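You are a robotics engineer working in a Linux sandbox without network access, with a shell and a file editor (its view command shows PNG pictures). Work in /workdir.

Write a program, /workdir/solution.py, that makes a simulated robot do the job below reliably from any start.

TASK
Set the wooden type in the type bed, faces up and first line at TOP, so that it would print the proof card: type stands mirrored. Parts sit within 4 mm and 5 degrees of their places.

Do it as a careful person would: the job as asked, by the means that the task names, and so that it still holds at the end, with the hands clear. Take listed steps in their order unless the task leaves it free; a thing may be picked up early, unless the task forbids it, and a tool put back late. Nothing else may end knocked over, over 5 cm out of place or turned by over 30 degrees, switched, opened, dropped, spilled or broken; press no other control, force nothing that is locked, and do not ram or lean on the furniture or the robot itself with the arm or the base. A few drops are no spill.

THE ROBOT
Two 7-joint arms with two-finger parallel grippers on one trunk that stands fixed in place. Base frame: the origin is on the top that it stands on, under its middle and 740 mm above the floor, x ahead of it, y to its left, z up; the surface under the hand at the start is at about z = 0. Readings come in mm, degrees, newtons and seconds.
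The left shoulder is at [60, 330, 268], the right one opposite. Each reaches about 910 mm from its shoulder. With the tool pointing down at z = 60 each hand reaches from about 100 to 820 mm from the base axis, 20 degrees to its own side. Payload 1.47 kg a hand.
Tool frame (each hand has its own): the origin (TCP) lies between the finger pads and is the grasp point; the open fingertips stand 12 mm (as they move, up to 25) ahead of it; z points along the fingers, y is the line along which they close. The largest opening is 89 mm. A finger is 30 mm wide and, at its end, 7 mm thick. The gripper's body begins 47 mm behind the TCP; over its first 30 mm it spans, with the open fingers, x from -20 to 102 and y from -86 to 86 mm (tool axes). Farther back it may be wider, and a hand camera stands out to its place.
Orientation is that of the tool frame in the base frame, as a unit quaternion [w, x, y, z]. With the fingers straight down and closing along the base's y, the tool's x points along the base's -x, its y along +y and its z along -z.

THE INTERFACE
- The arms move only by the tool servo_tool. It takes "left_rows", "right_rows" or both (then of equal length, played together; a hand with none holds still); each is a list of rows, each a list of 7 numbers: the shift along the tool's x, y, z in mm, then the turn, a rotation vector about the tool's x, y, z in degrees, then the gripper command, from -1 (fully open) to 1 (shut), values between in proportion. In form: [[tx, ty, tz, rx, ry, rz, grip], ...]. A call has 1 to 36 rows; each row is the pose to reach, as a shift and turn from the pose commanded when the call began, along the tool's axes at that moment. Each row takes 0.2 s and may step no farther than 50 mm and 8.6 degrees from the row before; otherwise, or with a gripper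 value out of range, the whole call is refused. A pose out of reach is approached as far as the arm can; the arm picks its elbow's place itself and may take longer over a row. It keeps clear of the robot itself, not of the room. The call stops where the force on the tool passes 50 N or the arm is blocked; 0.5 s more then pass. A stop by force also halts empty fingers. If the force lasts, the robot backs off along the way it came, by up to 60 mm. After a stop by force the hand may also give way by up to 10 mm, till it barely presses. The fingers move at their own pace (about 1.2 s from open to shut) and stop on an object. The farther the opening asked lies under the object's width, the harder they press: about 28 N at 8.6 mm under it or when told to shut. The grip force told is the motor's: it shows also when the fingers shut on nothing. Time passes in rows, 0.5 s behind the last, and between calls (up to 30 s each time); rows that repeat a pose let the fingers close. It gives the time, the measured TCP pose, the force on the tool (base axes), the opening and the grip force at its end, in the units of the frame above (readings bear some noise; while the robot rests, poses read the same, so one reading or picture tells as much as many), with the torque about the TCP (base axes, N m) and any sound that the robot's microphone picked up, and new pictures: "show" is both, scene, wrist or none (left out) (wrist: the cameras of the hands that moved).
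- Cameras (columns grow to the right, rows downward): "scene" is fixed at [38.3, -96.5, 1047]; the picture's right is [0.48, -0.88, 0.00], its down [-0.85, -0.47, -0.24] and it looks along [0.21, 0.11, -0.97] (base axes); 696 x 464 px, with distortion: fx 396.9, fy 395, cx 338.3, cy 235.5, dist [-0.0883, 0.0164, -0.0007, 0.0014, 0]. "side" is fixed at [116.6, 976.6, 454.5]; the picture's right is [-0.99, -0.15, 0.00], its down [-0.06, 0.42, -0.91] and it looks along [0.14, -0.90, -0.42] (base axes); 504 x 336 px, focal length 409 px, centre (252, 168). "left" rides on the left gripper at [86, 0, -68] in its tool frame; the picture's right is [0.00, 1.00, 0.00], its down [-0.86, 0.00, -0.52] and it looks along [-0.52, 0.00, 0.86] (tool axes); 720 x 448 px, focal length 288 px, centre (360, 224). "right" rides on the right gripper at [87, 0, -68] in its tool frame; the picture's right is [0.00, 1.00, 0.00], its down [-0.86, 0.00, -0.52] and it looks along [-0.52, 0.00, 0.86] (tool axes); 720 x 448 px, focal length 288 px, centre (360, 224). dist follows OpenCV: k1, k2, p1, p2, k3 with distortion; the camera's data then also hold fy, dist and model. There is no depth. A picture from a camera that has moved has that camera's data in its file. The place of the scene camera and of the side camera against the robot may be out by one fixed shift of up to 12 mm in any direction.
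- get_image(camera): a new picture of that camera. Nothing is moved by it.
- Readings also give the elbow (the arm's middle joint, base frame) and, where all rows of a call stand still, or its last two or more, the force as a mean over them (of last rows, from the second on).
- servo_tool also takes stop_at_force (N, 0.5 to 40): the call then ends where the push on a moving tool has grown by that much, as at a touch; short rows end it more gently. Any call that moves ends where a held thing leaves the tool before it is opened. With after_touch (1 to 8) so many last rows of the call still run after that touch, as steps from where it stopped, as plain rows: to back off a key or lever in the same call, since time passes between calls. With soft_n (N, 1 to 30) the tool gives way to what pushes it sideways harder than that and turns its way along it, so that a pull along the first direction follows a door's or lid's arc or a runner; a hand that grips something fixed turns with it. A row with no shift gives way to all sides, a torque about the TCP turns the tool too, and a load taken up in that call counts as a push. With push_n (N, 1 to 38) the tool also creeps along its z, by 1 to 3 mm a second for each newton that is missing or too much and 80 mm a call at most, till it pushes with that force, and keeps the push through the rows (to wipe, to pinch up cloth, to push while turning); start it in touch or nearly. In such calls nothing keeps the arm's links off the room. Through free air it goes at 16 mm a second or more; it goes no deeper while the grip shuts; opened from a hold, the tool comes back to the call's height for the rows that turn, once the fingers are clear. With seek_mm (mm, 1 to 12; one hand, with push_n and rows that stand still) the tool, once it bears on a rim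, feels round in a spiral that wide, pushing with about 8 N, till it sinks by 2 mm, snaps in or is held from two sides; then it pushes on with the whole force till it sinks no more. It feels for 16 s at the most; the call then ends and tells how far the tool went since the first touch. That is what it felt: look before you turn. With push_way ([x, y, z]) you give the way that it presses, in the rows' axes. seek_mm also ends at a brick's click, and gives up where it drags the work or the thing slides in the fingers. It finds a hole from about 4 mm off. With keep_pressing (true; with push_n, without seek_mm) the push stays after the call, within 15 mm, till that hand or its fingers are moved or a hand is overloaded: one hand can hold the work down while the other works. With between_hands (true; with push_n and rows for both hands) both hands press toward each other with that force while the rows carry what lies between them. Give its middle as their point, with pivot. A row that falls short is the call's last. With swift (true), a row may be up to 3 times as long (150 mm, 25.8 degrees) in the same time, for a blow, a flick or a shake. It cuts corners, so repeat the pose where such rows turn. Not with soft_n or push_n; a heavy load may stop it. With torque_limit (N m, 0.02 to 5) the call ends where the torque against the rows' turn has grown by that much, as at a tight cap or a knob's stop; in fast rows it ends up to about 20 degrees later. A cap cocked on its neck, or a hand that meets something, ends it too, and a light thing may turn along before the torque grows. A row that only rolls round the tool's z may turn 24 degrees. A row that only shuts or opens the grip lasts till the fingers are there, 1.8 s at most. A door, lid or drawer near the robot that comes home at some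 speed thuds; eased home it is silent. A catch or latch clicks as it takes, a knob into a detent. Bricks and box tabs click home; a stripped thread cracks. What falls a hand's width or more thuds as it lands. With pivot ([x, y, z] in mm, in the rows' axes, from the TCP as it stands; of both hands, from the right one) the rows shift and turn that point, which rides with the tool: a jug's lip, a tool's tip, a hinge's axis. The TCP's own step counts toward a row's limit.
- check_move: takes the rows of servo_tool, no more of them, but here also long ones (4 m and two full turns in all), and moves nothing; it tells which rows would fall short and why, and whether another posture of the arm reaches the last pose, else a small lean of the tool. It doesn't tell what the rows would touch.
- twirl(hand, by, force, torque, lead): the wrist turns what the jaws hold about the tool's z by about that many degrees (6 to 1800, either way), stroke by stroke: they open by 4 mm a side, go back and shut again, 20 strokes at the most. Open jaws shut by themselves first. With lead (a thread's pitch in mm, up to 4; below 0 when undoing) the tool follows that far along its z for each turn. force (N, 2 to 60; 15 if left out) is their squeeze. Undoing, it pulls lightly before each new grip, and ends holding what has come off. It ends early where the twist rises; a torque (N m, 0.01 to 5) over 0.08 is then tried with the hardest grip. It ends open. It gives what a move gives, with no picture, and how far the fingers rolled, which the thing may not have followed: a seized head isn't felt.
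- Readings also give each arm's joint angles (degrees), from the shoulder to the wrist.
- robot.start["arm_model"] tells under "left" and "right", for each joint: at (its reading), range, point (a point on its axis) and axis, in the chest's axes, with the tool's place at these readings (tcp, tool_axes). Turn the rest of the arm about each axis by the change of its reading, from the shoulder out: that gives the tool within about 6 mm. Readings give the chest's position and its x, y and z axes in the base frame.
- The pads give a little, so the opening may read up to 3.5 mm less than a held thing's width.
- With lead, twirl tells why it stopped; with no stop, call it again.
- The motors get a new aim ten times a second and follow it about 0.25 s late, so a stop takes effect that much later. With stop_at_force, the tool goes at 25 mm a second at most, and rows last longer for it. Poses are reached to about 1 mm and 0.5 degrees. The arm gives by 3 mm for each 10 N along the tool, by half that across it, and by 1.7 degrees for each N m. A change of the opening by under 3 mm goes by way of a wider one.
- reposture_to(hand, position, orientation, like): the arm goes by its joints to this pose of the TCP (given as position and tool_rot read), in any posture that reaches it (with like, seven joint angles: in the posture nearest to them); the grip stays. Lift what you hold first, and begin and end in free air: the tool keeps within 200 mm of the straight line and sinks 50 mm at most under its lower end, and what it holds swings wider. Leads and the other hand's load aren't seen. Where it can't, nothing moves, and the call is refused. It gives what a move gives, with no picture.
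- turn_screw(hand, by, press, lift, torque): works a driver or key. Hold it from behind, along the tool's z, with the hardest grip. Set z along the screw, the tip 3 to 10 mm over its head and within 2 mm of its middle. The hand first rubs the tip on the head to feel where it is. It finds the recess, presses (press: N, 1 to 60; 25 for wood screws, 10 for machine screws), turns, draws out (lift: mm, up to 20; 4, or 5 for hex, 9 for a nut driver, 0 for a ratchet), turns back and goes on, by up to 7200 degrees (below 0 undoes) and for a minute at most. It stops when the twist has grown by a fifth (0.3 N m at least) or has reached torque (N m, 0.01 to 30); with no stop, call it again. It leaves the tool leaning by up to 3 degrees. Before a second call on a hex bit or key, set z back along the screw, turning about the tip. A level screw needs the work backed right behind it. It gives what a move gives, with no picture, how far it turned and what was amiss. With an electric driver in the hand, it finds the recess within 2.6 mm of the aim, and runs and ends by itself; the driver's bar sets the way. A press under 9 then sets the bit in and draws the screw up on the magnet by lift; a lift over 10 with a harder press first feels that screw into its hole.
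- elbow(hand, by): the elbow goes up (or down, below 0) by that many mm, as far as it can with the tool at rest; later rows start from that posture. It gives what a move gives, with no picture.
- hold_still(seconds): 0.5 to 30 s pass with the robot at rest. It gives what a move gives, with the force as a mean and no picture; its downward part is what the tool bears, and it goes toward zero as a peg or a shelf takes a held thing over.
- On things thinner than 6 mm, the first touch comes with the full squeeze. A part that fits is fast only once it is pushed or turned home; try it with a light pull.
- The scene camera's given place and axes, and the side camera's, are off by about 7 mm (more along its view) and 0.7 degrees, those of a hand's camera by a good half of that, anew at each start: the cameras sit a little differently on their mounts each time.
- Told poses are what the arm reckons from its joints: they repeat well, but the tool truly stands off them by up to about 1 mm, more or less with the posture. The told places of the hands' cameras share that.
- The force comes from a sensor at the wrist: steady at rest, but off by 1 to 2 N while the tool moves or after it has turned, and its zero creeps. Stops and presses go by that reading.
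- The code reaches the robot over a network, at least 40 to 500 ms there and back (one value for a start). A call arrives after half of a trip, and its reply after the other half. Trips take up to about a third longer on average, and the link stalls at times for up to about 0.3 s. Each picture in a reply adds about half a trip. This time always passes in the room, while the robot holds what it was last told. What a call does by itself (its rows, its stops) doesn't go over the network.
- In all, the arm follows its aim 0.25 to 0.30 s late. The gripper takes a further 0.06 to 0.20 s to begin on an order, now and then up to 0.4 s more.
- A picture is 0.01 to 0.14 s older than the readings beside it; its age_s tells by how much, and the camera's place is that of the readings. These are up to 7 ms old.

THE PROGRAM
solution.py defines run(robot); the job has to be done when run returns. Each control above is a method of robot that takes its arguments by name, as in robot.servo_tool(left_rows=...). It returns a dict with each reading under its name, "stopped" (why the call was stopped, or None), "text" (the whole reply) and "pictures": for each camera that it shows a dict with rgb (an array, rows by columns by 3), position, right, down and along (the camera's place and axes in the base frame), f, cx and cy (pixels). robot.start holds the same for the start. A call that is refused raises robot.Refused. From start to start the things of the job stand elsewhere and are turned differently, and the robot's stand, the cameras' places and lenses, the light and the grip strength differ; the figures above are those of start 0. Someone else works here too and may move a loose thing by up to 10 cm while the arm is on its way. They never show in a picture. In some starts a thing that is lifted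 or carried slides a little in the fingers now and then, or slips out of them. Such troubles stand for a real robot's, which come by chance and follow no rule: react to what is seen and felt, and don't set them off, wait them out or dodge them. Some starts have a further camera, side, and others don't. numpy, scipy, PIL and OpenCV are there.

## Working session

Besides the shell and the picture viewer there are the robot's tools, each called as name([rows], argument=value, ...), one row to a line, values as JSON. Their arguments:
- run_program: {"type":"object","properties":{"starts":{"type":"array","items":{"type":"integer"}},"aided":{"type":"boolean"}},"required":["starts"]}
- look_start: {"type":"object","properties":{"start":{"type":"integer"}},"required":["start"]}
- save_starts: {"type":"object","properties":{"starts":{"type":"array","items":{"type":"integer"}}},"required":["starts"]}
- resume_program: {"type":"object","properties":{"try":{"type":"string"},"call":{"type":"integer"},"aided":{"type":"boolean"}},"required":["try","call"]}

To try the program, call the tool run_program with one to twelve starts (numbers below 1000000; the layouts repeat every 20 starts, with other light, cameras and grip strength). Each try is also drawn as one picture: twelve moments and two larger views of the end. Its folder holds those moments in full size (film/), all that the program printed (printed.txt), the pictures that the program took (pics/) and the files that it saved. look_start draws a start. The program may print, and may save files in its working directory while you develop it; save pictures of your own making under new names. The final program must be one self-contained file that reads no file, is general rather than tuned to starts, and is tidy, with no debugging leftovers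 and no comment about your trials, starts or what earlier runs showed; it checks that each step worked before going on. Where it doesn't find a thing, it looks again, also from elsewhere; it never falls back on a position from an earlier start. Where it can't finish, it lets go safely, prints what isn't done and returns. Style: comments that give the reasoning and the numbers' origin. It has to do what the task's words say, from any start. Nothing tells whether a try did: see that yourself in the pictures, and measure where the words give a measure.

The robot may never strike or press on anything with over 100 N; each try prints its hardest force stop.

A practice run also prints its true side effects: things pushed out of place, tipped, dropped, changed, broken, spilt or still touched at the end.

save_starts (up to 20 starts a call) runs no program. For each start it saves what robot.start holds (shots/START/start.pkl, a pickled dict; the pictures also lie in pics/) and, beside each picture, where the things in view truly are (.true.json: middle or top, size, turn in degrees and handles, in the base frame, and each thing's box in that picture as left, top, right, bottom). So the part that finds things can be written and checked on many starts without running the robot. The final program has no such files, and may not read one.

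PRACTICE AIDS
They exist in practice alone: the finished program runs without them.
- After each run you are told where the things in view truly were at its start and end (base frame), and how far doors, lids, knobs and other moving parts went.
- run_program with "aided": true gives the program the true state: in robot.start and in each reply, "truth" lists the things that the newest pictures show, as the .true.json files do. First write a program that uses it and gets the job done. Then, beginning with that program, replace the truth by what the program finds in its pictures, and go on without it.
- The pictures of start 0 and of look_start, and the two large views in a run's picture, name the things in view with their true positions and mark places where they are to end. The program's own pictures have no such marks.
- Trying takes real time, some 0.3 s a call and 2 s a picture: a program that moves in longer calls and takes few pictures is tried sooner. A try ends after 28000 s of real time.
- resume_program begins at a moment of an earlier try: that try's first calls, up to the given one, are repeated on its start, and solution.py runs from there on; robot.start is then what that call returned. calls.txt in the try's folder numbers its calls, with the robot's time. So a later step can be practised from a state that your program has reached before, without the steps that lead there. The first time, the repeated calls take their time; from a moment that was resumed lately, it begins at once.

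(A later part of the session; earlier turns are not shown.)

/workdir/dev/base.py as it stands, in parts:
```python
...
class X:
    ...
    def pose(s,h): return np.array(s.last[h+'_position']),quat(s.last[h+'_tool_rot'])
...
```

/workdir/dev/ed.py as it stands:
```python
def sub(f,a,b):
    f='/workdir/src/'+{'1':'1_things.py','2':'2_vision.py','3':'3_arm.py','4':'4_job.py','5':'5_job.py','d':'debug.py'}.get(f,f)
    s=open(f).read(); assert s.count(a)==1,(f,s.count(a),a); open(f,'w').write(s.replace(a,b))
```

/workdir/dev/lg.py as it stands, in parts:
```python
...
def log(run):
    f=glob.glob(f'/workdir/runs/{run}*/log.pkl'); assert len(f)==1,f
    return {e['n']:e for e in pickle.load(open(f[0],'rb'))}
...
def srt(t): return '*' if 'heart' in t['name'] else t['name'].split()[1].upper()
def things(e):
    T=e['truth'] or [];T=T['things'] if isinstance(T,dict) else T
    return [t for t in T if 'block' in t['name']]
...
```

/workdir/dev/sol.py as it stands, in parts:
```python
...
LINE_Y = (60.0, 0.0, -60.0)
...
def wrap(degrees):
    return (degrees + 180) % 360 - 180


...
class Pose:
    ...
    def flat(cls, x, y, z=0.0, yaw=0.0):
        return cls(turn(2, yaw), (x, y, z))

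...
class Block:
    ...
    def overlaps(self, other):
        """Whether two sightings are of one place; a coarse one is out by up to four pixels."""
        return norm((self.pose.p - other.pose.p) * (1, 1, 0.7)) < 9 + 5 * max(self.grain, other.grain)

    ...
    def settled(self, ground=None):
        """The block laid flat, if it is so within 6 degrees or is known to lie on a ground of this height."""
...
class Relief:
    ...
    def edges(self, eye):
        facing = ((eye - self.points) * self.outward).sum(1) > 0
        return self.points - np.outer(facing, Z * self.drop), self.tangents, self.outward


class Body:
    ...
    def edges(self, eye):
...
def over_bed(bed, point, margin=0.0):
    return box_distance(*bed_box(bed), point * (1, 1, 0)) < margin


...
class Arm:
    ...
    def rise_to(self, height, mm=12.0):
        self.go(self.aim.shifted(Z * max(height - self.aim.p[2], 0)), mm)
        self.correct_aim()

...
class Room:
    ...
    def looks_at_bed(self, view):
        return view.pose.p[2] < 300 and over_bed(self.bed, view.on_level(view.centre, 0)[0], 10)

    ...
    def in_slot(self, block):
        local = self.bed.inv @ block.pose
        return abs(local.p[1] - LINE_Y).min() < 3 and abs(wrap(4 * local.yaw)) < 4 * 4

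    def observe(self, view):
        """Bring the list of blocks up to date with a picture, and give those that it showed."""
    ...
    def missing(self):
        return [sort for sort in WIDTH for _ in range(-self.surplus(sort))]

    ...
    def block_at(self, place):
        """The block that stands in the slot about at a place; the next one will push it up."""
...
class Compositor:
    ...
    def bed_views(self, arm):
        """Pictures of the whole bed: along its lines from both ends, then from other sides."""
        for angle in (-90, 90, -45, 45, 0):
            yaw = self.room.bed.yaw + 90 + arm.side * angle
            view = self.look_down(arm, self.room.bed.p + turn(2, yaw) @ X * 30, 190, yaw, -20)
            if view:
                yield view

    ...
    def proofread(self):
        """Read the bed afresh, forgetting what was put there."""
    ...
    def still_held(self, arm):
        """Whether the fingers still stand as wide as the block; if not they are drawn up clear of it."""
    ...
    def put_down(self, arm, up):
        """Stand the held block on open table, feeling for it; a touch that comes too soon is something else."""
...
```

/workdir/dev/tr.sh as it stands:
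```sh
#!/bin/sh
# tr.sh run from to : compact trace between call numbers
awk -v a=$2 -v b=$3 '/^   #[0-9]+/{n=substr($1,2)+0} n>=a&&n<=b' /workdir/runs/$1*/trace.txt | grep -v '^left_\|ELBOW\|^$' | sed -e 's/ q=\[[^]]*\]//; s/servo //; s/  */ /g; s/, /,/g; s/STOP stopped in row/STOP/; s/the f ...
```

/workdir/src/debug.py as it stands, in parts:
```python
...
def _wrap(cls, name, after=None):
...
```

```bash
cd /workdir; dev/tr.sh 015_start115 375 530 200 | grep -v '^observe\|pic right\|^strays\|^search' ; cat dev/sm.sh
```

```text
examine([ 333.3 -240.8 14. ]) = None [2.3s] -> I[ 334.8 -237.9 18. ]@-160.3up[1. 0.2 0.1]g0.7s0.86
choose((left,right)) = Grip(right I[ 334.8 -237.9 18. ]@-160.3up[1. 0.2 0.1]g0.7s0.86 tool [ 328.8 -237.3 45.8]@93.6 z[ 0.2 0. -1. ] open 49.0 -> [1. 0. 0.]) 
 #376 r n=4 t=697.8 [317.9,-221.4,115.0] F=[-0.1,0.4,1.7] w=48.7/0.2 
 #378 r n=6 t=700.0 [319.7,-238.0,87.0] F=[-0.2,0.4,0.9] w=48.7/0.0 
 #379 r n=11 t=703.0 [328.7,-237.4,45.9] F=[0.1,0.2,0.2] w=48.7/0.1 
 #380 r n=4 t=705.1 [328.6,-237.4,46.0] F=[0.3,0.3,0.2] w=36.8/27.4 
 #381 r n=9 t=708.1 [319.8,-237.7,86.4] F=[0.0,-0.1,-0.2] w=0.0/22.8 STOP 9 : the held thing left the tool; the commanded pose is now the measured one 
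 #382 r n=2 t=709.3 [319.6,-237.9,89.7] F=[0.2,0.3,-0.1] w=0.0/22.6 
take(Grip(right I[ 334.8 -237.9 18. ]@-160.3up[1. 0.2 0.1]g0.7s0.86 tool [ 328.8 -237.3 45.8]@93.6 z[ 0.2 0. -1. ] open 49.0 -> [1. 0. 0.])) = False 
 #384 r n=11 t=712.5 [352.5,-226.1,190.7] F=[0.0,-0.2,-0.8] w=88.8/0.1 
 #387 r n=15 t=717.1 [314.8,-251.0,115.1] F=[-0.3,0.1,0.4] w=88.8/0.0 
 #388 elbow r n=0 t=718.2 [314.6,-251.0,115.0] F=[0.2,-0.4,-0.2] w=88.8/0.1 
 #391 r n=16 t=722.9 [338.4,-216.5,114.8] F=[-0.1,-0.3,-1.0] w=88.8/0.1 
 #394 r n=16 t=727.5 [297.6,-207.6,114.9] F=[0.1,0.1,1.0] w=88.8/0.1 
examine([ 314.4 -226.1 14. ]) = None [2.5s] -> I[ 317.3 -224. 19.1]@-2.4up[ 1. -0.1 -0.2]g0.7s0.86
choose((left,right)) = Grip(right I[ 317.3 -224. 19.1]@-2.4up[ 1. -0.1 -0.2]g0.7s0.86 tool [ 322.8 -220.3 47.2]@-56.0 z[-0.2 -0.1 -1. ] open 35.3 -> [1. 0. 0.]) 
 #396 r n=4 t=732.6 [297.6,-207.6,114.9] F=[0.0,-0.1,1.2] w=35.7/0.0 
 #398 r n=26 t=738.9 [329.5,-216.2,88.2] F=[0.2,-0.1,-0.9] w=35.7/0.0 
 #399 r n=11 t=741.9 [322.4,-220.3,47.0] F=[0.4,0.1,0.1] w=35.7/0.0 
 #400 r n=4 t=744.1 [322.4,-220.4,47.0] F=[0.3,-0.1,-0.1] w=23.1/27.8 
 #401 r n=9 t=746.7 [329.3,-215.6,88.6] F=[0.2,-0.1,-0.1] w=23.1/28.0 
take(Grip(right I[ 317.3 -224. 19.1]@-2.4up[ 1. -0.1 -0.2]g0.7s0.86 tool [ 322.8 -220.3 47.2]@-56.0 z[-0.2 -0.1 -1. ] open 35.3 -> [1. 0. 0.])) = True 
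 #403 r n=6 t=749.0 [326.7,-346.0,77.5] F=[0.3,0.2,0.6] w=23.1/27.7 
 #404 r n=16 t=752.0 [327.9,-345.9,40.1] F=[-0.1,0.1,0.9] w=0.0/23.1 STOP 11 : force
 #405 r n=6 t=754.0 [327.6,-346.1,90.0] F=[-0.4,0.1,-0.1] w=0.0/22.7 
 #406 r n=2 t=755.2 [327.5,-346.1,89.8] F=[-0.2,0.0,-0.1] w=0.0/22.8 
put_down(right,[1. 0. 0.]) = None 
 #408 r n=12 t=758.6 [361.3,-348.7,191.5] F=[-0.4,0.1,-0.5] w=88.4/0.0 
 #411 r n=16 t=763.3 [316.7,-370.1,114.3] F=[-0.3,0.2,0.8] w=88.4/0.0 
 #414 r n=16 t=768.0 [351.7,-348.2,114.5] F=[-0.3,-0.2,-0.5] w=88.4/0.1 
 #417 r n=16 t=772.7 [319.2,-323.3,114.9] F=[0.1,-0.2,0.6] w=88.4/0.2 
 #418 elbow r n=0 t=773.9 [319.4,-323.4,114.9] F=[-0.1,-0.3,0.5] w=88.4/0.0 
examine([ 326.5 -347.4 14. ]) = None [2.1s] -> I[ 326.7 -347.4 7. ]@95.6up[-1. 0. -0.]g0.7s0.85
choose((left,right)) = Grip(right I[ 326.7 -347.4 7. ]@95.6up[-1. 0. -0.]g0.7s0.85 tool [ 346.2 -348. 29.5]@-1.8 z[-0.6 0. -0.8] open 49.0 -> [0. 0. 1.]) 
 #420 r n=4 t=778.4 [319.5,-323.4,115.0] F=[-0.2,-0.4,0.4] w=48.3/0.0 
 #422 r n=18 t=783.0 [346.2,-348.1,71.3] F=[0.0,-0.6,-0.8] w=48.3/0.1 
 #423 r n=11 t=786.0 [346.8,-348.3,29.7] F=[0.0,-0.1,-0.1] w=48.3/0.1 
 #424 r n=4 t=788.3 [346.8,-348.3,29.8] F=[-0.2,0.0,0.2] w=37.2/27.0 
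 #425 r n=5 t=790.1 [346.7,-348.2,71.6] F=[-0.2,0.0,-0.3] w=37.2/27.3 
take(Grip(right I[ 326.7 -347.4 7. ]@95.6up[-1. 0. -0.]g0.7s0.85 tool [ 346.2 -348. 29.5]@-1.8 z[-0.6 0. -0.8] open 49.0 -> [0. 0. 1.])) = True 
INJECT 18 21 [ 343.4 -371.2 72.7]
 #427 r n=25 t=797.3 [343.6,-373.0,73.1] F=[-0.7,0.3,2.9] w=0.0/22.4 
 #428 r n=3 t=798.6 [343.0,-372.2,89.3] F=[-0.8,0.2,2.9] w=0.0/22.9 
put_down(right,[0. 0. 1.]) = None 
 #430 r n=19 t=803.5 [377.1,-377.9,190.7] F=[-0.3,0.3,0.6] w=88.8/0.0 
 #431 elbow r n=0 t=804.8 [377.0,-377.6,191.1] F=[-0.2,0.5,0.4] w=88.8/0.1 
 #434 r n=16 t=809.5 [346.3,-396.6,115.2] F=[-0.1,0.7,1.9] w=88.8/0.1 
 #435 elbow r n=0 t=810.9 [346.1,-396.6,114.9] F=[-0.3,0.2,1.7] w=88.8/0.0 
 #438 r n=16 t=815.5 [382.9,-378.4,115.4] F=[-0.3,0.1,0.1] w=88.8/0.0 
 #441 r n=16 t=820.1 [352.6,-349.8,114.9] F=[0.0,0.3,1.2] w=88.8/0.0 
 #442 elbow r n=0 t=821.4 [352.5,-349.9,114.6] F=[-0.1,0.2,1.4] w=88.8/0.2 
examine([ 358. -374.3 14. ]) = None [2.2s] -> I[ 356. -373.8 7. ]@-49.1up[-1. 0. 0.]g0.7s0.84
choose((left,right)) = Grip(right I[ 356. -373.8 7. ]@-49.1up[-1. 0. 0.]g0.7s0.84 tool [ 346.3 -393.2 27.7]@63.3 z[ 0.4 0.7 -0.6] open 49.0 -> [0. 0. 1.]) 
 #444 r n=4 t=826.1 [352.7,-349.9,114.8] F=[-0.1,0.2,1.3] w=48.7/0.0 
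 #446 r n=16 t=830.4 [346.6,-393.4,69.9] F=[-0.9,0.3,2.8] w=48.7/0.1 
 #447 r n=11 t=833.4 [346.6,-392.8,27.7] F=[0.0,-0.3,0.0] w=48.7/0.2 
 #448 r n=4 t=835.5 [346.4,-392.8,27.8] F=[-0.2,-0.2,0.3] w=37.2/27.0 
 #449 r n=4 t=837.1 [346.2,-392.8,69.7] F=[0.1,-0.1,-0.4] w=37.2/27.1 
take(Grip(right I[ 356. -373.8 7. ]@-49.1up[-1. 0. 0.]g0.7s0.84 tool [ 346.3 -393.2 27.7]@63.3 z[ 0.4 0.7 -0.6] open 49.0 -> [0. 0. 1.])) = True 
INJECT 19 23 [ 343.2 -372. 73.5]
 #451 r n=27 t=843.5 [343.0,-369.8,74.4] F=[1.0,-0.3,-2.6] w=0.0/22.9 
 #452 elbow r n=0 t=844.9 [343.0,-369.8,74.3] F=[1.1,0.0,-2.4] w=0.0/22.1 
 #453 r n=3 t=846.2 [343.1,-370.0,89.4] F=[0.8,0.2,-2.5] w=0.0/22.7 
put_down(right,[0. 0. 1.]) = None 
 #455 r n=18 t=850.9 [376.9,-375.4,191.2] F=[0.4,-0.3,-2.5] w=88.8/0.0 
 #458 r n=16 t=855.6 [362.2,-410.3,115.3] F=[0.7,0.1,-0.5] w=88.8/0.0 
 #459 elbow r n=0 t=856.8 [362.3,-410.2,115.3] F=[0.3,0.1,-0.7] w=88.8/0.2 
 #462 r n=16 t=861.4 [400.1,-392.9,115.0] F=[0.5,-0.3,-2.4] w=88.8/0.1 
 #465 r n=16 t=866.0 [371.3,-363.5,115.4] F=[0.6,-0.1,-1.4] w=88.8/0.1 
examine([ 375.2 -388.4 14. ]) = None [2.2s] -> I[ 374. -389. 7.5]@154.8up[ 1. -0.1 0.1]g0.7s0.86
choose((left,right)) = Grip(right I[ 374. -389. 7.5]@154.8up[ 1. -0.1 0.1]g0.7s0.86 tool [ 375.7 -408.7 34.3]@-69.3 z[-0.1 0.6 -0.8] open 49.0 -> [0. 0. 1.]) 
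 #467 r n=4 t=870.8 [371.2,-363.5,115.2] F=[0.5,-0.1,-1.3] w=48.7/0.0 
 #469 r n=26 t=877.0 [371.0,-409.4,76.4] F=[0.7,-0.7,-1.1] w=48.7/0.1 
 #470 r n=11 t=880.0 [375.8,-409.0,33.9] F=[-0.5,0.0,0.0] w=48.7/0.1 
 #471 r n=4 t=882.6 [375.6,-409.1,34.1] F=[-0.1,0.0,0.0] w=0.0/20.9 
 #472 r n=4 t=885.0 [375.6,-409.1,34.0] F=[-0.1,0.0,0.1] w=49.1/0.0 
 #473 r n=6 t=886.9 [370.7,-409.9,75.7] F=[-0.3,0.0,-0.2] w=49.1/0.0 
 #475 r n=12 t=890.4 [361.0,-410.5,115.1] F=[-0.1,0.5,0.3] w=88.8/0.2 
 #478 r n=16 t=895.0 [399.2,-393.6,114.9] F=[-0.2,0.3,-1.3] w=88.8/0.1 
 #481 r n=16 t=899.7 [369.6,-363.9,114.7] F=[0.1,0.5,-0.1] w=88.8/0.2 
examine([ 374. -389. 7.5]) = None [2.2s] -> I[ 385.5 -377.3 6.4]@-35.9up[-1. 0.1 0.1]g0.7s0.86
take(Grip(right I[ 374. -389. 7.5]@154.8up[ 1. -0.1 0.1]g0.7s0.86 tool [ 375.7 -408.7 34.3]@-69.3 z[-0.1 0.6 -0.8] open 49.0 -> [0. 0. 1.])) = False [2.2s] 
choose((left,right)) = Grip(right I[ 385.5 -377.3 6.4]@-35.9up[-1. 0.1 0.1]g0.7s0.86 tool [ 393.1 -395.4 33.3]@-58.7 z[-0.2 0.6 -0.8] open 49.0 -> [0. 0. 1.]) 
 #483 r n=4 t=904.5 [369.7,-364.0,114.7] F=[0.2,0.6,-0.1] w=48.7/0.0 
 #485 r n=24 t=910.4 [390.5,-397.2,74.7] F=[0.0,0.4,-0.3] w=48.7/0.0 
 #486 r n=11 t=913.3 [392.6,-395.3,33.8] F=[0.0,-0.2,0.0] w=48.7/0.0 
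 #487 r n=4 t=915.5 [392.4,-395.3,34.0] F=[0.2,-0.2,0.6] w=36.3/27.7 
 #488 r n=5 t=917.3 [390.0,-396.5,74.8] F=[0.0,0.0,-0.5] w=36.3/28.2 
take(Grip(right I[ 385.5 -377.3 6.4]@-35.9up[-1. 0.1 0.1]g0.7s0.86 tool [ 393.1 -395.4 33.3]@-58.7 z[-0.2 0.6 -0.8] open 49.0 -> [0. 0. 1.])) = True 
INJECT 16 20 [ 391. -369.1 75.6]
 #490 r n=24 t=923.2 [391.0,-365.4,75.7] F=[0.2,1.1,-0.2] w=0.0/20.7 
 #491 r n=3 t=924.6 [390.3,-365.3,89.8] F=[0.0,1.0,-0.2] w=0.0/20.2 
put_down(right,[0. 0. 1.]) = None 
 #493 r n=17 t=929.1 [424.5,-369.7,191.0] F=[-0.3,0.4,-0.9] w=88.8/0.2 
 #494 elbow r n=0 t=930.3 [424.5,-369.6,190.9] F=[0.0,0.5,-0.9] w=88.8/0.1 
 #497 r n=16 t=935.3 [396.2,-420.8,114.9] F=[0.0,0.4,0.9] w=88.8/0.1 
 #500 r n=16 t=939.9 [433.9,-404.4,114.9] F=[-0.1,0.6,-0.9] w=88.8/0.1 
 #503 r n=16 t=944.5 [405.3,-375.0,114.7] F=[0.1,0.3,0.5] w=88.8/0.0 
examine([ 409.4 -399.4 14. ]) = None [2.0s] -> I[ 407.5 -400.2 7.5]@124.0up[ 1. -0.1 0.1]g0.7s0.86
choose((left,right)) = Grip(right I[ 407.5 -400.2 7.5]@124.0up[ 1. -0.1 0.1]g0.7s0.86 tool [ 407.5 -419.7 30. ]@-83.0 z[ 0. 0.6 -0.8] open 49.0 -> [0. 0. 1.]) 
 #505 r n=4 t=949.0 [405.5,-375.0,114.7] F=[0.1,0.3,0.4] w=48.7/0.0 
 #507 r n=27 t=955.5 [405.4,-420.4,71.5] F=[-0.1,-0.2,0.6] w=48.7/0.1 
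 #508 r n=11 t=958.5 [407.5,-419.7,30.4] F=[0.3,0.1,0.2] w=48.7/0.0 
 #509 r n=4 t=960.7 [407.3,-419.7,30.2] F=[0.4,-0.2,0.5] w=37.2/27.9 
 #510 r n=4 t=962.3 [404.3,-419.7,71.9] F=[0.1,-0.3,-0.1] w=37.2/27.9 
take(Grip(right I[ 407.5 -400.2 7.5]@124.0up[ 1. -0.1 0.1]g0.7s0.86 tool [ 407.5 -419.7 30. ]@-83.0 z[ 0. 0.6 -0.8] open 49.0 -> [0. 0. 1.])) = True 
 #512 r n=21 t=967.7 [404.5,-389.6,75.0] F=[0.3,1.0,-0.9] w=37.2/28.0 
 #513 r n=16 t=971.3 [404.6,-389.9,33.4] F=[-0.1,0.7,1.1] w=37.2/28.0 STOP 15 : force
 #514 r n=4 t=973.3 [404.6,-390.0,33.3] F=[-0.1,0.1,0.2] w=48.7/0.0 
 #515 r n=5 t=975.1 [404.0,-390.2,74.9] F=[0.2,0.1,0.0] w=48.7/0.0 
put_down(right,[0. 0. 1.]) = None 
choose((left,right)) = Grip(right I[ 407.9 -410.2 10.7]@99.3g1.0s1.00 tool [ 409.6 -420.5 34.4]@-80.7 open 49.0 -> I/L1/-1) 
 #517 r n=12 t=978.6 [409.6,-420.8,76.5] F=[0.2,-0.5,0.3] w=48.7/0.1 
choose((right)) = Grip(right I[ 407.6 -409.6 10.6]@-85.1g0.7s0.95 tool [ 408.5 -420. 34.4]@-85.1 open 49.0 -> I/L1/-1) 
 #519 r n=12 t=982.1 [408.5,-419.9,34.4] F=[0.2,-0.1,0.4] w=48.7/0.1 
 #520 r n=4 t=984.3 [408.5,-420.0,34.6] F=[0.1,-0.2,0.6] w=37.2/28.3 
 #521 r n=4 t=985.9 [408.5,-420.5,76.2] F=[0.0,-0.1,-0.2] w=37.2/27.8 
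take(Grip(right I[ 407.6 -409.6 10.6]@-85.1g0.7s0.95 tool [ 408.5 -420. 34.4]@-85.1 open 49.0 -> I/L1/-1)) = True 
 #523 r n=8 t=988.5 [329.0,-210.7,71.9] F=[-0.2,0.0,0.0] w=37.2/28.1 
sight_held(right,view) = True I d [-0.01,-0.32,-0.02] [-0.0,-0.0,0.0] s 0.919
 #525 r n=12 t=992.2 [325.0,-210.0,46.6] F=[-0.2,0.0,0.4] w=37.2/27.5 
 #526 r n=13 t=995.6 [328.9,-210.4,41.7] F=[0.3,0.1,-0.5] w=37.2/27.8 
enter(right) = True 
 #527 r n=7 t=997.7 [329.1,-205.7,42.0] F=[-0.2,-1.7,0.0] w=37.2/27.7 STOP 7 : force
 #528 r n=5 t=999.4 [329.1,-206.1,40.5] F=[0.0,-0.5,0.4] w=37.2/27.7 STOP 4 : force
put_in(right,I/L1/-1,[ 329. -169.4 -0.3]@-90.3,0) = True 
 #529 r n=4 t=1001.4 [329.1,-206.1,40.5] F=[-0.1,-0.2,0.1] w=44.1/0.1 
 #530 r n=5 t=1003.2 [329.3,-205.5,82.4] F=[0.2,-0.1,0.0] w=44.1/0.0 
#!/bin/sh
# one-line story of a run
for f in /workdir/runs/$1*/trace.txt; do echo "== $f"
awk '/^   #[0-9]+/{n=substr($1,2)} 
/^set_block/{split($0,a,/[(,)\/ ]+/); printf "%s:%s%s%s ", n, substr(a[2],1,1), a[3], ($0~/= True/?"":"!FAIL")}
/^put_down/{printf "%s:put ", n} /^take.*= False/{printf "%s:TAKEFAIL ", n} /^search/{printf "%s:SEARCH ", n} /^examine/{printf "%s:EXAM ", n} /^proofread/{printf "%s:proof ", n}
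/CHECK/{c++; if(c<6) printf "%s:chk ", n} /REFUSED/{printf "%s:REF ", n} /STOP/&&!/changed by as much/{printf "%s:STOP ", n} END{print "| calls", n, "chk", c+0}' $f; done
```

```bash
cd /workdir/dev; python - <<'E'
from lg import *
L=log('015_start115')
for n,e in L.items():
    if 405<n<520: print(n,e['state']['clock'],[(t['centre'],t['yaw'],t.get('tilt')) for t in things(e) if srt(t)=='I'])
E
```

```text
409 758.6 [([328.0, -347.0, 7.0], 1.0, 90)]
412 763.3 [([328.0, -347.0, 7.0], 1.0, 90)]
415 768.0 [([328.0, -347.0, 7.0], 1.0, 90)]
419 773.9 [([328.0, -347.0, 7.0], 1.0, 90)]
432 804.8 [([356.0, -375.0, 7.0], 66.0, 90)]
436 810.9 [([356.0, -375.0, 7.0], 66.0, 90)]
439 815.5 [([356.0, -375.0, 7.0], 66.0, 90)]
443 821.4 [([356.0, -375.0, 7.0], 66.0, 90)]
456 850.9 [([374.0, -390.0, 7.0], 138.0, 90)]
460 856.8 [([374.0, -390.0, 7.0], 138.0, 90)]
463 861.4 [([374.0, -390.0, 7.0], 138.0, 90)]
466 866.0 [([374.0, -390.0, 7.0], 138.0, 90)]
476 890.4 [([386.0, -378.0, 7.0], 120.0, 90)]
479 895.0 [([386.0, -378.0, 7.0], 120.0, 90)]
482 899.7 [([386.0, -378.0, 7.0], 120.0, 90)]
495 930.3 [([408.0, -401.0, 7.0], 95.0, 90)]
498 935.3 [([408.0, -401.0, 7.0], 95.0, 90)]
501 939.9 [([408.0, -401.0, 7.0], 95.0, 90)]
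504 944.5 [([408.0, -401.0, 7.0], 95.0, 90)]
518 978.6 [([407.0, -410.0, 12.0], -84.0, 0)]
```

```bash
cd /workdir/dev; python - <<'E'
from ed import sub
sub('4','''    def in_slot(self, block):
        local = self.bed.inv @ block.pose
        return abs(local.p[1] - LINE_Y).min() < 3 and abs(wrap(4 * local.yaw)) < 4 * 4
''','''    def seated(self, block):
        """Whether a sighting is square in a slot, where a block has been felt or measured to stand flat.

        One that has dropped into a slot may rest on the rim, tilted by 13 degrees, which a single picture hardly shows.
        """
        local = self.bed.inv @ block.pose
        square = abs(local.p[1] - LINE_Y).min() < 3 and abs(wrap(4 * local.yaw)) < 4 * 4
        return square and any(old.face_up and old.overlaps(block) for old in self.blocks)
''')
sub('4','''                # Type is measured against the bed's own edges.  What is askew there can't be standing flat.
                block.pose = correction @ block.pose
                if not (self.looks_at_bed(view) and block.grain < 1.3 and self.in_slot(block)):
''','''                block.pose = correction @ block.pose        # type is measured against the bed's own edges
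                if not (self.looks_at_bed(view) and block.grain < 1.3 and self.seated(block)):
''')
sub('5','''        """Read the bed afresh, forgetting what was put there."""
        room = self.room
        for number, view in zip(range(2), self.bed_views(self.active or self.arms[0])):
            if number == 0:
                room.blocks = [block for block in room.blocks if not over_bed(room.bed, block.pose.p)]
            room.observe(view)
            if not room.missing():
                break
''','''        """Read the bed from several sides; type that isn't seen to stand where it was left counts as missing."""
        room = self.room
        unseen = [block for block in room.blocks if over_bed(room.bed, block.pose.p)]
        for view in islice(self.bed_views(self.active or self.arms[0]), 3):
            seen = room.observe(view)
            unseen = [old for old in unseen if not any(new.sort == old.sort and new.overlaps(old) for new in seen)]
            if not unseen:
                break
        room.blocks = [block for block in room.blocks if block not in unseen]
''')
sub('1','from itertools import product','from itertools import islice, product')
sub('5','''            self.examined = block.settled()
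''','''            self.examined = block.settled(None if propped else 0.0)
''')
sub('5','''        """Carry the held block to its place and set it; True if it is then seen to stand there."""''','''        """Carry the held block to its place, set it, and look whether it stands there."""''')
sub('5','''                        if block in room.blocks:
                            room.blocks.remove(block)       # not seen there, so it counts as missing
                        return room.block_at(place) is not None
                arm.rise_to(over.p[2] + 2, 6)
            if not (arm.held and self.still_held(arm)):
                return False
        self.put_down(arm, Z)
        self.proofread()
        return False
''','''                        if block in room.blocks:        # a sighting would have replaced it
                            self.proofread()
                        return
                arm.rise_to(over.p[2] + 2, 6)
            if not (arm.held and self.still_held(arm)):
                return
        self.put_down(arm, Z)
        self.proofread()
''')
sub('d',"for _n in ('take', 'set_block', 'put_down',","_wrap(Compositor, 'set_block', lambda s, a, r, h: f'= {s.room.block_at(a[1]) is not None}')\nfor _n in ('take', 'put_down',")
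E
cd ..; grep -n "in_slot" src/*.py dev/t*.py; for f in runs/01[0145]*/trace.txt; do awk '/^put_in/{p=($0~/= True/)} /^take/{p=0} /^set_block.*False/{if(p) print FILENAME, $0}' $f; done
```

```text
runs/010_start20/trace.txt set_block(right, I/L1/-1) = False [0.4s] 
runs/010_start28/trace.txt set_block(left, I/L1/-1) = False [0.4s] 
runs/014_start101/trace.txt set_block(right, E/L2/1) = False [0.2s] 
runs/015_start110/trace.txt set_block(right, I/L1/-1) = False [0.3s] 
```

```bash
cd /workdir; for r in 010_start20 010_start28 014_start101 015_start110; do echo == $r; awk '/^put_in/{p=($0~/= True/)} /^take/{p=0} {h[NR]=$0} /^set_block.*False/{if(p) {for(i=NR-7;i<=NR;i++) print h[i]; c=5; next}} c>0{print; c--}' runs/$r/trace.txt | sed 's/ q=\[[^]]*\]//; s/  */ /g' | cut -c1-330; done
```

```text
== 010_start20
 #336 servo r n=6 t=628.2 [329.5, 93.4, 40.8] F=[-0.9, -1.3, 0.1] w=36.7/23.3 STOP stopped in row 6 (right hand): the force on the tool changed by as much as was asked; the commanded pose now lies on the row's lin 
 #337 servo r n=5 t=629.7 [329.5, 93.5, 40.2] F=[-0.3, -1.0, 0.5] w=36.7/22.6 STOP stopped in row 4 (right hand): the force on the tool changed by as much as was asked; the commanded pose now lies on the row's lin 
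put_in(right, I/L1/-1, [330. 129.6 -0.4]@-89.7, 0) = True [0.0s] 
 #338 servo r n=4 t=631.7 [329.5, 93.5, 40.2] F=[0.0, -0.1, 0.0] w=44.0/0.1 
 #339 servo r n=5 t=633.4 [329.7, 93.3, 82.1] F=[-0.1, 0.0, -0.1] w=44.0/0.1 
 #340 pic right
observe(view) = (F[389.6 166.4 17.2]@-89.7g0.5s0.98, R[269.8 162.8 17.4]@-89.6g0.5s0.97, H[329.8 156.6 17.3]@-89.7g0.5s0.98, A[389.8 135.3 17.2]@-89.6g0.5s0.98, T[329.9 126.2 17.3]@-90.0g0.5s0.99, R[390.1 101.7 17.1]@-89.5g0.7s0.97, E[270.2 97.9 17.3]@-90.0g0.7s0.95) [0.1s] 
set_block(right, I/L1/-1) = False [0.4s] 
 #342 servo r n=6 t=636.0 [347.8, 122.2, 190.9] F=[0.0, 0.0, -0.5] w=88.8/0.1 
 #343 pic right
observe(view) = (T[389. 193.1 16.1]@-89.7g0.8s0.98, F[389.2 166.1 16.1]@-89.5g0.8s0.98, *[329.2 191.7 16.1]@-89.7g0.9s0.99, A[389.2 135. 16.1]@-89.4g0.9s0.97, H[329.1 156.3 16.1]@-89.8g0.9s0.97, T[269.2 192.7 16.1]@-90.0g1.0s0.98, R[389.6 101.2 16.1]@-89.6g1.0s0.96, T[329.2 125.7 16.1]@-89.6g1.0s0.98, R[269. 162.4 16.1]@-89.7g1.
strays(view) = () [0.0s] 
search() = True [0.1s] 
== 010_start28
 #373 servo l n=8 t=639.2 [328.5, 32.9, 41.5] F=[0.4, -2.2, -0.3] w=36.8/27.9 STOP stopped in row 6 (left hand): the force on the tool changed by as much as was asked; the commanded pose now lies on the row's line 
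 #374 servo l n=6 t=640.3 [328.9, 32.4, 41.5] F=[0.1, -1.5, 0.4] w=36.8/27.5 STOP stopped in row 3 (left hand): the force on the tool changed by as much as was asked; the commanded pose now lies on the row's line 
put_in(left, I/L1/-1, [329.8 80. -0.5]@-89.9, 0) = True [0.0s] 
 #375 servo l n=4 t=642.0 [328.9, 32.8, 41.3] F=[0.0, -0.1, -0.1] w=44.2/0.0 
 #376 servo l n=5 t=643.6 [328.9, 33.2, 83.7] F=[-0.1, -0.1, -0.3] w=44.2/0.1 
 #377 pic left
observe(view) = (C[389.4 17.3 16.9]@-91.4g0.7s0.97, R[389.4 49.8 16.9]@-90.0g1.0s0.95) [0.1s] 
set_block(left, I/L1/-1) = False [0.4s] 
 #379 servo l n=9 t=646.2 [352.1, 8.2, 190.8] F=[-0.1, 0.3, 0.2] w=89.0/0.1 
 #380 pic left
observe(view) = (C[388.5 18.7 16.5]@-89.9g0.9s0.98, R[388.3 50.7 16.6]@-90.2g1.0s0.96, A[388.4 83.9 16.6]@-90.8g1.1s0.97, I[328.4 53.8 16.6]@-90.5g1.1s0.95, F[389.1 115.6 16.6]@-91.2g1.2s0.97, H[268.8 18.7 16.6]@-90.0g1.2s0.97, T[328.9 75.8 16.6]@-90.0g1.2s0.97, H[328.9 106.4 16.6]@90.2g1.3s0.96, E[268.8 48. 16.6]@-90.3g1.2s0.95
strays(view) = ([-61.1 136.9 14. ]) [0.0s] 
search() = True [0.2s] 
== 014_start101
 #100 servo r n=6 t=167.4 [268.8, 99.6, 43.6] F=[1.2, 3.6, 0.9] w=36.7/27.5 
 #101 servo r n=6 t=169.2 [268.7, 99.8, 40.7] F=[1.3, 3.2, 1.8] w=36.7/27.7 
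put_in(right, E/L2/1, [328.6 129.6 -0.3]@-89.7, 0) = True [0.0s] 
 #102 servo r n=4 t=170.8 [268.7, 97.4, 38.6] F=[-0.2, 0.0, -0.1] w=43.9/0.2 
 #103 servo r n=5 t=172.5 [268.9, 97.1, 80.5] F=[0.5, -0.3, 0.1] w=43.9/0.0 
 #104 pic right
observe(view) = () [0.0s] 
set_block(right, E/L2/1) = False [0.2s] 
 #106 servo r n=5 t=174.3 [283.9, 128.1, 190.5] F=[0.5, -0.1, -0.1] w=88.8/0.1 
 #107 pic right
observe(view) = (A[462.3 -86.5 10.6]@40.7g1.7s0.96, C[ 251. -144.2 10.7]@65.0g2.2s0.99) [0.1s] 
strays(view) = ([268.3 106. 14. ]) [0.0s] 
 #109 servo r n=16 t=178.3 [285.2, 88.5, 114.7] F=[0.2, 0.0, -0.1] w=88.8/0.1 
== 015_start110
 #544 servo r n=7 t=1074.2 [328.8, 45.4, 43.0] F=[0.8, -1.6, 0.4] w=36.7/20.8 STOP stopped in row 7 (right hand): the force on the tool changed by as much as was asked; the commanded pose now lies on the row's lin 
 #545 servo r n=6 t=1076.1 [328.7, 45.2, 40.1] F=[0.2, -0.5, 0.6] w=36.7/20.7 STOP stopped in row 6 (right hand): the force on the tool changed by as much as was asked; the commanded pose now lies on the row's lin 
put_in(right, I/L1/-1, [328.6 81. -0.2]@-89.7, 0) = True [0.0s] 
 #546 servo r n=4 t=1078.1 [328.7, 45.2, 40.1] F=[0.1, -0.2, 0.3] w=44.0/0.0 
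 #547 servo r n=5 t=1079.9 [328.2, 44.9, 81.9] F=[-0.1, 0.2, -0.1] w=44.0/0.1 
 #548 pic right
observe(view) = (H[269.2 18.1 16.8]@90.5g0.6s0.98, C[389.4 19.5 16.8]@-89.1g0.6s0.98, E[268.7 47.5 16.8]@-89.6g0.7s0.98) [0.1s] 
set_block(right, I/L1/-1) = False [0.3s] 
 #550 servo r n=20 t=1085.5 [348.2, 72.9, 190.9] F=[-0.1, -0.2, -0.6] w=88.8/0.1 
 #551 pic right
observe(view) = (T[387.7 143.2 16.3]@-89.5g0.8s0.98, F[387.6 116.2 16.3]@-89.7g0.8s0.98, *[327.9 141.7 16.3]@-89.5g0.9s0.99, A[387.8 85.2 16.4]@-89.8g0.9s0.98, H[328.3 106.3 16.3]@-89.6g0.9s0.98, T[267.3 142.7 16.2]@-89.4g1.0s0.98, R[388.6 51.5 16.4]@-89.9g0.9s0.97, T[328.5 75.8 16.3]@-89.2g1.0s0.98, R[267.8 112.5 16.3]@-89.6g1.
strays(view) = () [0.0s] 
search() = True [0.2s] 
```

```bash
cd /workdir; dev/tr.sh 014_start101 88 135 230; cd dev; python - <<'E'
from lg import *
L=log('014_start101')
for n,e in L.items():
    if 88<n<120: print(n,[(t['centre'],t['yaw'],t.get('tilt')) for t in things(e) if srt(t)=='E'])
E
```

```text
 #88 pic right
observe(view) = (E[152.3 147.4 10.7]@124.1g0.6s0.93,H[269.1 67.7 16.5]@90.6g0.7s0.95,C[ 251.3 -144.9 10.7]@60.0g2.3s0.97) 
set_block(right,H/L2/1) = True 
choose((left,right)) = Grip(right E[152.3 147.4 10.7]@124.1g0.6s0.93 tool [154.8 143.7 34.4]@-55.9 open 49.0 -> E/L2/1) 
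 #90 r n=20 t=148.0 [155.3,144.1,76.0] F=[0.2,0.2,-0.1] w=48.7/0.0 
 #91 pic right
observe(view) = (E[152.6 149.2 10.6]@123.8g0.7s0.95) 
choose((right)) = Grip(right E[152.6 149.2 10.6]@123.8g0.7s0.95 tool [155.1 145.4 34.4]@-56.2 open 49.0 -> E/L2/1) 
 #92 r n=11 t=150.9 [154.3,145.7,34.0] F=[-0.2,0.0,0.2] w=48.7/0.1 
 #93 r n=4 t=152.7 [154.7,145.7,34.2] F=[0.1,0.2,0.1] w=36.7/27.8 
 #94 r n=5 t=154.3 [155.3,145.5,76.2] F=[-0.1,0.0,-0.2] w=36.7/28.1 
take(Grip(right E[152.6 149.2 10.6]@123.8g0.7s0.95 tool [155.1 145.4 34.4]@-56.2 open 49.0 -> E/L2/1)) = True 
 #96 r n=20 t=159.2 [268.4,104.8,72.4] F=[-0.1,0.0,0.1] w=36.7/27.9 
 #97 pic right
sight_held(right,view) = True E d [0.33,-0.26,0.32] [0.0,-1.3,-0.1] s 0.935
observe(view) = () 
 #98 r n=12 t=162.4 [264.8,103.6,47.1] F=[-0.2,0.2,-0.3] w=36.7/28.2 
 #99 r n=13 t=165.6 [268.8,103.4,42.8] F=[1.1,-0.1,0.3] w=36.7/27.9 
enter(right) = True 
 #100 r n=6 t=167.4 [268.8,99.6,43.6] F=[1.2,3.6,0.9] w=36.7/27.5 
 #101 r n=6 t=169.2 [268.7,99.8,40.7] F=[1.3,3.2,1.8] w=36.7/27.7 
put_in(right,E/L2/1,[328.6 129.6 -0.3]@-89.7,0) = True 
 #102 r n=4 t=170.8 [268.7,97.4,38.6] F=[-0.2,0.0,-0.1] w=43.9/0.2 
 #103 r n=5 t=172.5 [268.9,97.1,80.5] F=[0.5,-0.3,0.1] w=43.9/0.0 
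 #104 pic right
observe(view) = () 
set_block(right,E/L2/1) = False 
 #106 r n=5 t=174.3 [283.9,128.1,190.5] F=[0.5,-0.1,-0.1] w=88.8/0.1 
 #107 pic right
observe(view) = (A[462.3 -86.5 10.6]@40.7g1.7s0.96,C[ 251. -144.2 10.7]@65.0g2.2s0.99) 
strays(view) = ([268.3 106. 14. ]) 
 #109 r n=16 t=178.3 [285.2,88.5,114.7] F=[0.2,0.0,-0.1] w=88.8/0.1 
 #110 pic right
 #112 r n=16 t=182.3 [279.0,128.6,115.3] F=[0.1,0.0,0.2] w=88.8/0.0 
 #113 pic right
 #115 r n=16 t=186.3 [243.4,108.5,114.5] F=[0.3,0.0,0.7] w=88.8/0.0 
 #116 pic right
observe(view) = (H[269.3 67.9 16.6]@-89.8g0.8s0.97,E[268.7 97.1 16.6]@-89.9g0.8s0.96,I[183.8 20.7 10.6]@78.5g1.0s0.96) 
observe(view) = (A[462.2 -84.5 10.7]@40.0g1.9s0.98,C[ 251.2 -143.8 10.7]@65.0g2.7s0.97) 
observe(view) = (I[185.7 20.2 10.6]@78.6g0.7s0.94,E[268.8 97.7 16.9]@-89.4g0.9s0.94,H[269.5 68.4 16.9]@90.1g0.9s0.97,T[363.5 341.4 10.6]@-70.7g1.7s0.94) 
examine([268.3 106. 14. ]) = None -> None
search() = True 
choose((left,right)) = Grip(right C[ 251.5 -144.5 10.7]@64.1g1.4s0.96 tool [ 251.5 -144.5 34.4]@64.1 open 49.0 -> C/L0/1) 
 #117 r n=4 t=188.6 [243.4,108.6,114.4] F=[0.3,0.1,0.5] w=48.7/0.1 
 #119 r n=16 t=192.5 [250.7,-144.6,75.9] F=[0.2,0.0,0.3] w=48.7/0.1 
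 #120 pic right
observe(view) = (C[ 249.3 -144.3 10.7]@63.3g0.7s0.98) 
choose((right)) = Grip(right C[ 249.3 -144.3 10.7]@63.3g0.7s0.98 tool [ 249.3 -144.3 34.4]@63.3 open 49.0 -> C/L0/1) 
 #121 r n=11 t=195.5 [248.5,-144.4,34.6] F=[-0.2,0.0,-0.1] w=48.7/0.1 
 #122 r n=4 t=197.5 [248.6,-144.4,34.7] F=[-0.3,-0.3,0.2] w=36.7/27.5 
 #123 r n=5 t=199.1 [249.2,-144.3,77.3] F=[-0.2,0.0,-0.6] w=36.7/27.6 
take(Grip(right C[ 249.3 -144.3 10.7]@63.3g0.7s0.98 tool [ 249.3 -144.3 34.4]@63.3 open 49.0 -> C/L0/1)) = True 
 #125 r n=21 t=204.0 [388.7,73.4,72.5] F=[-0.4,-0.2,0.0] w=36.7/27.4 
 #126 pic right
sight_held(right,view) = True C d [-0.1,0.38,-0.09] [0.1,-0.8,-0.1] s 0.981
observe(view) = () 
 #127 r n=12 t=207.2 [385.4,73.7,47.6] F=[0.2,0.0,0.0] w=36.7/28.2 
 #128 r n=13 t=210.4 [388.8,74.0,43.0] F=[1.5,0.4,0.0] w=36.7/28.3 
enter(right) = True 
 #129 r n=7 t=212.4 [389.1,70.2,42.8] F=[-0.2,3.8,-1.3] w=36.7/28.0 
 #130 r n=6 t=214.3 [389.2,70.2,40.8] F=[-0.2,0.7,0.4] w=36.7/28.0 STOP 6 : force
put_in(right,C/L0/1,[328.3 130.4 -0.3]@-89.7,0) = True 
 #131 r n=4 t=215.9 [389.2,70.2,40.8] F=[0.1,-0.1,0.4] w=43.9/0.0 
 #132 r n=5 t=217.5 [388.9,70.0,83.3] F=[0.1,0.0,0.0] w=43.9/0.1 
 #133 pic right
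observe(view) = (C[389.1 69.1 16.9]@-89.3g0.7s0.98) 
set_block(right,C/L0/1) = True 
choose((left,right)) = Grip(left *[428.4 478.9 10.6]@-173.9g1.4s0.97 tool [428.4 478.9 34.4]@6.1 open 49.0 -> */L1/-1) 
 #135 r n=35 t=225.4 [121.8,-622.7,291.0] F=[0.2,-0.2,0.0] w=43.9/0.1 
91 [([153.0, 148.0, 12.0], 124.0, 0)]
97 [([268.0, 102.0, 50.0], -90.0, 0)]
104 [([269.0, 98.0, 18.0], -90.0, 0)]
107 [([269.0, 98.0, 18.0], -90.0, 0)]
110 [([269.0, 98.0, 18.0], -90.0, 0)]
113 [([269.0, 98.0, 18.0], -90.0, 0)]
116 [([269.0, 98.0, 18.0], -90.0, 0)]
```

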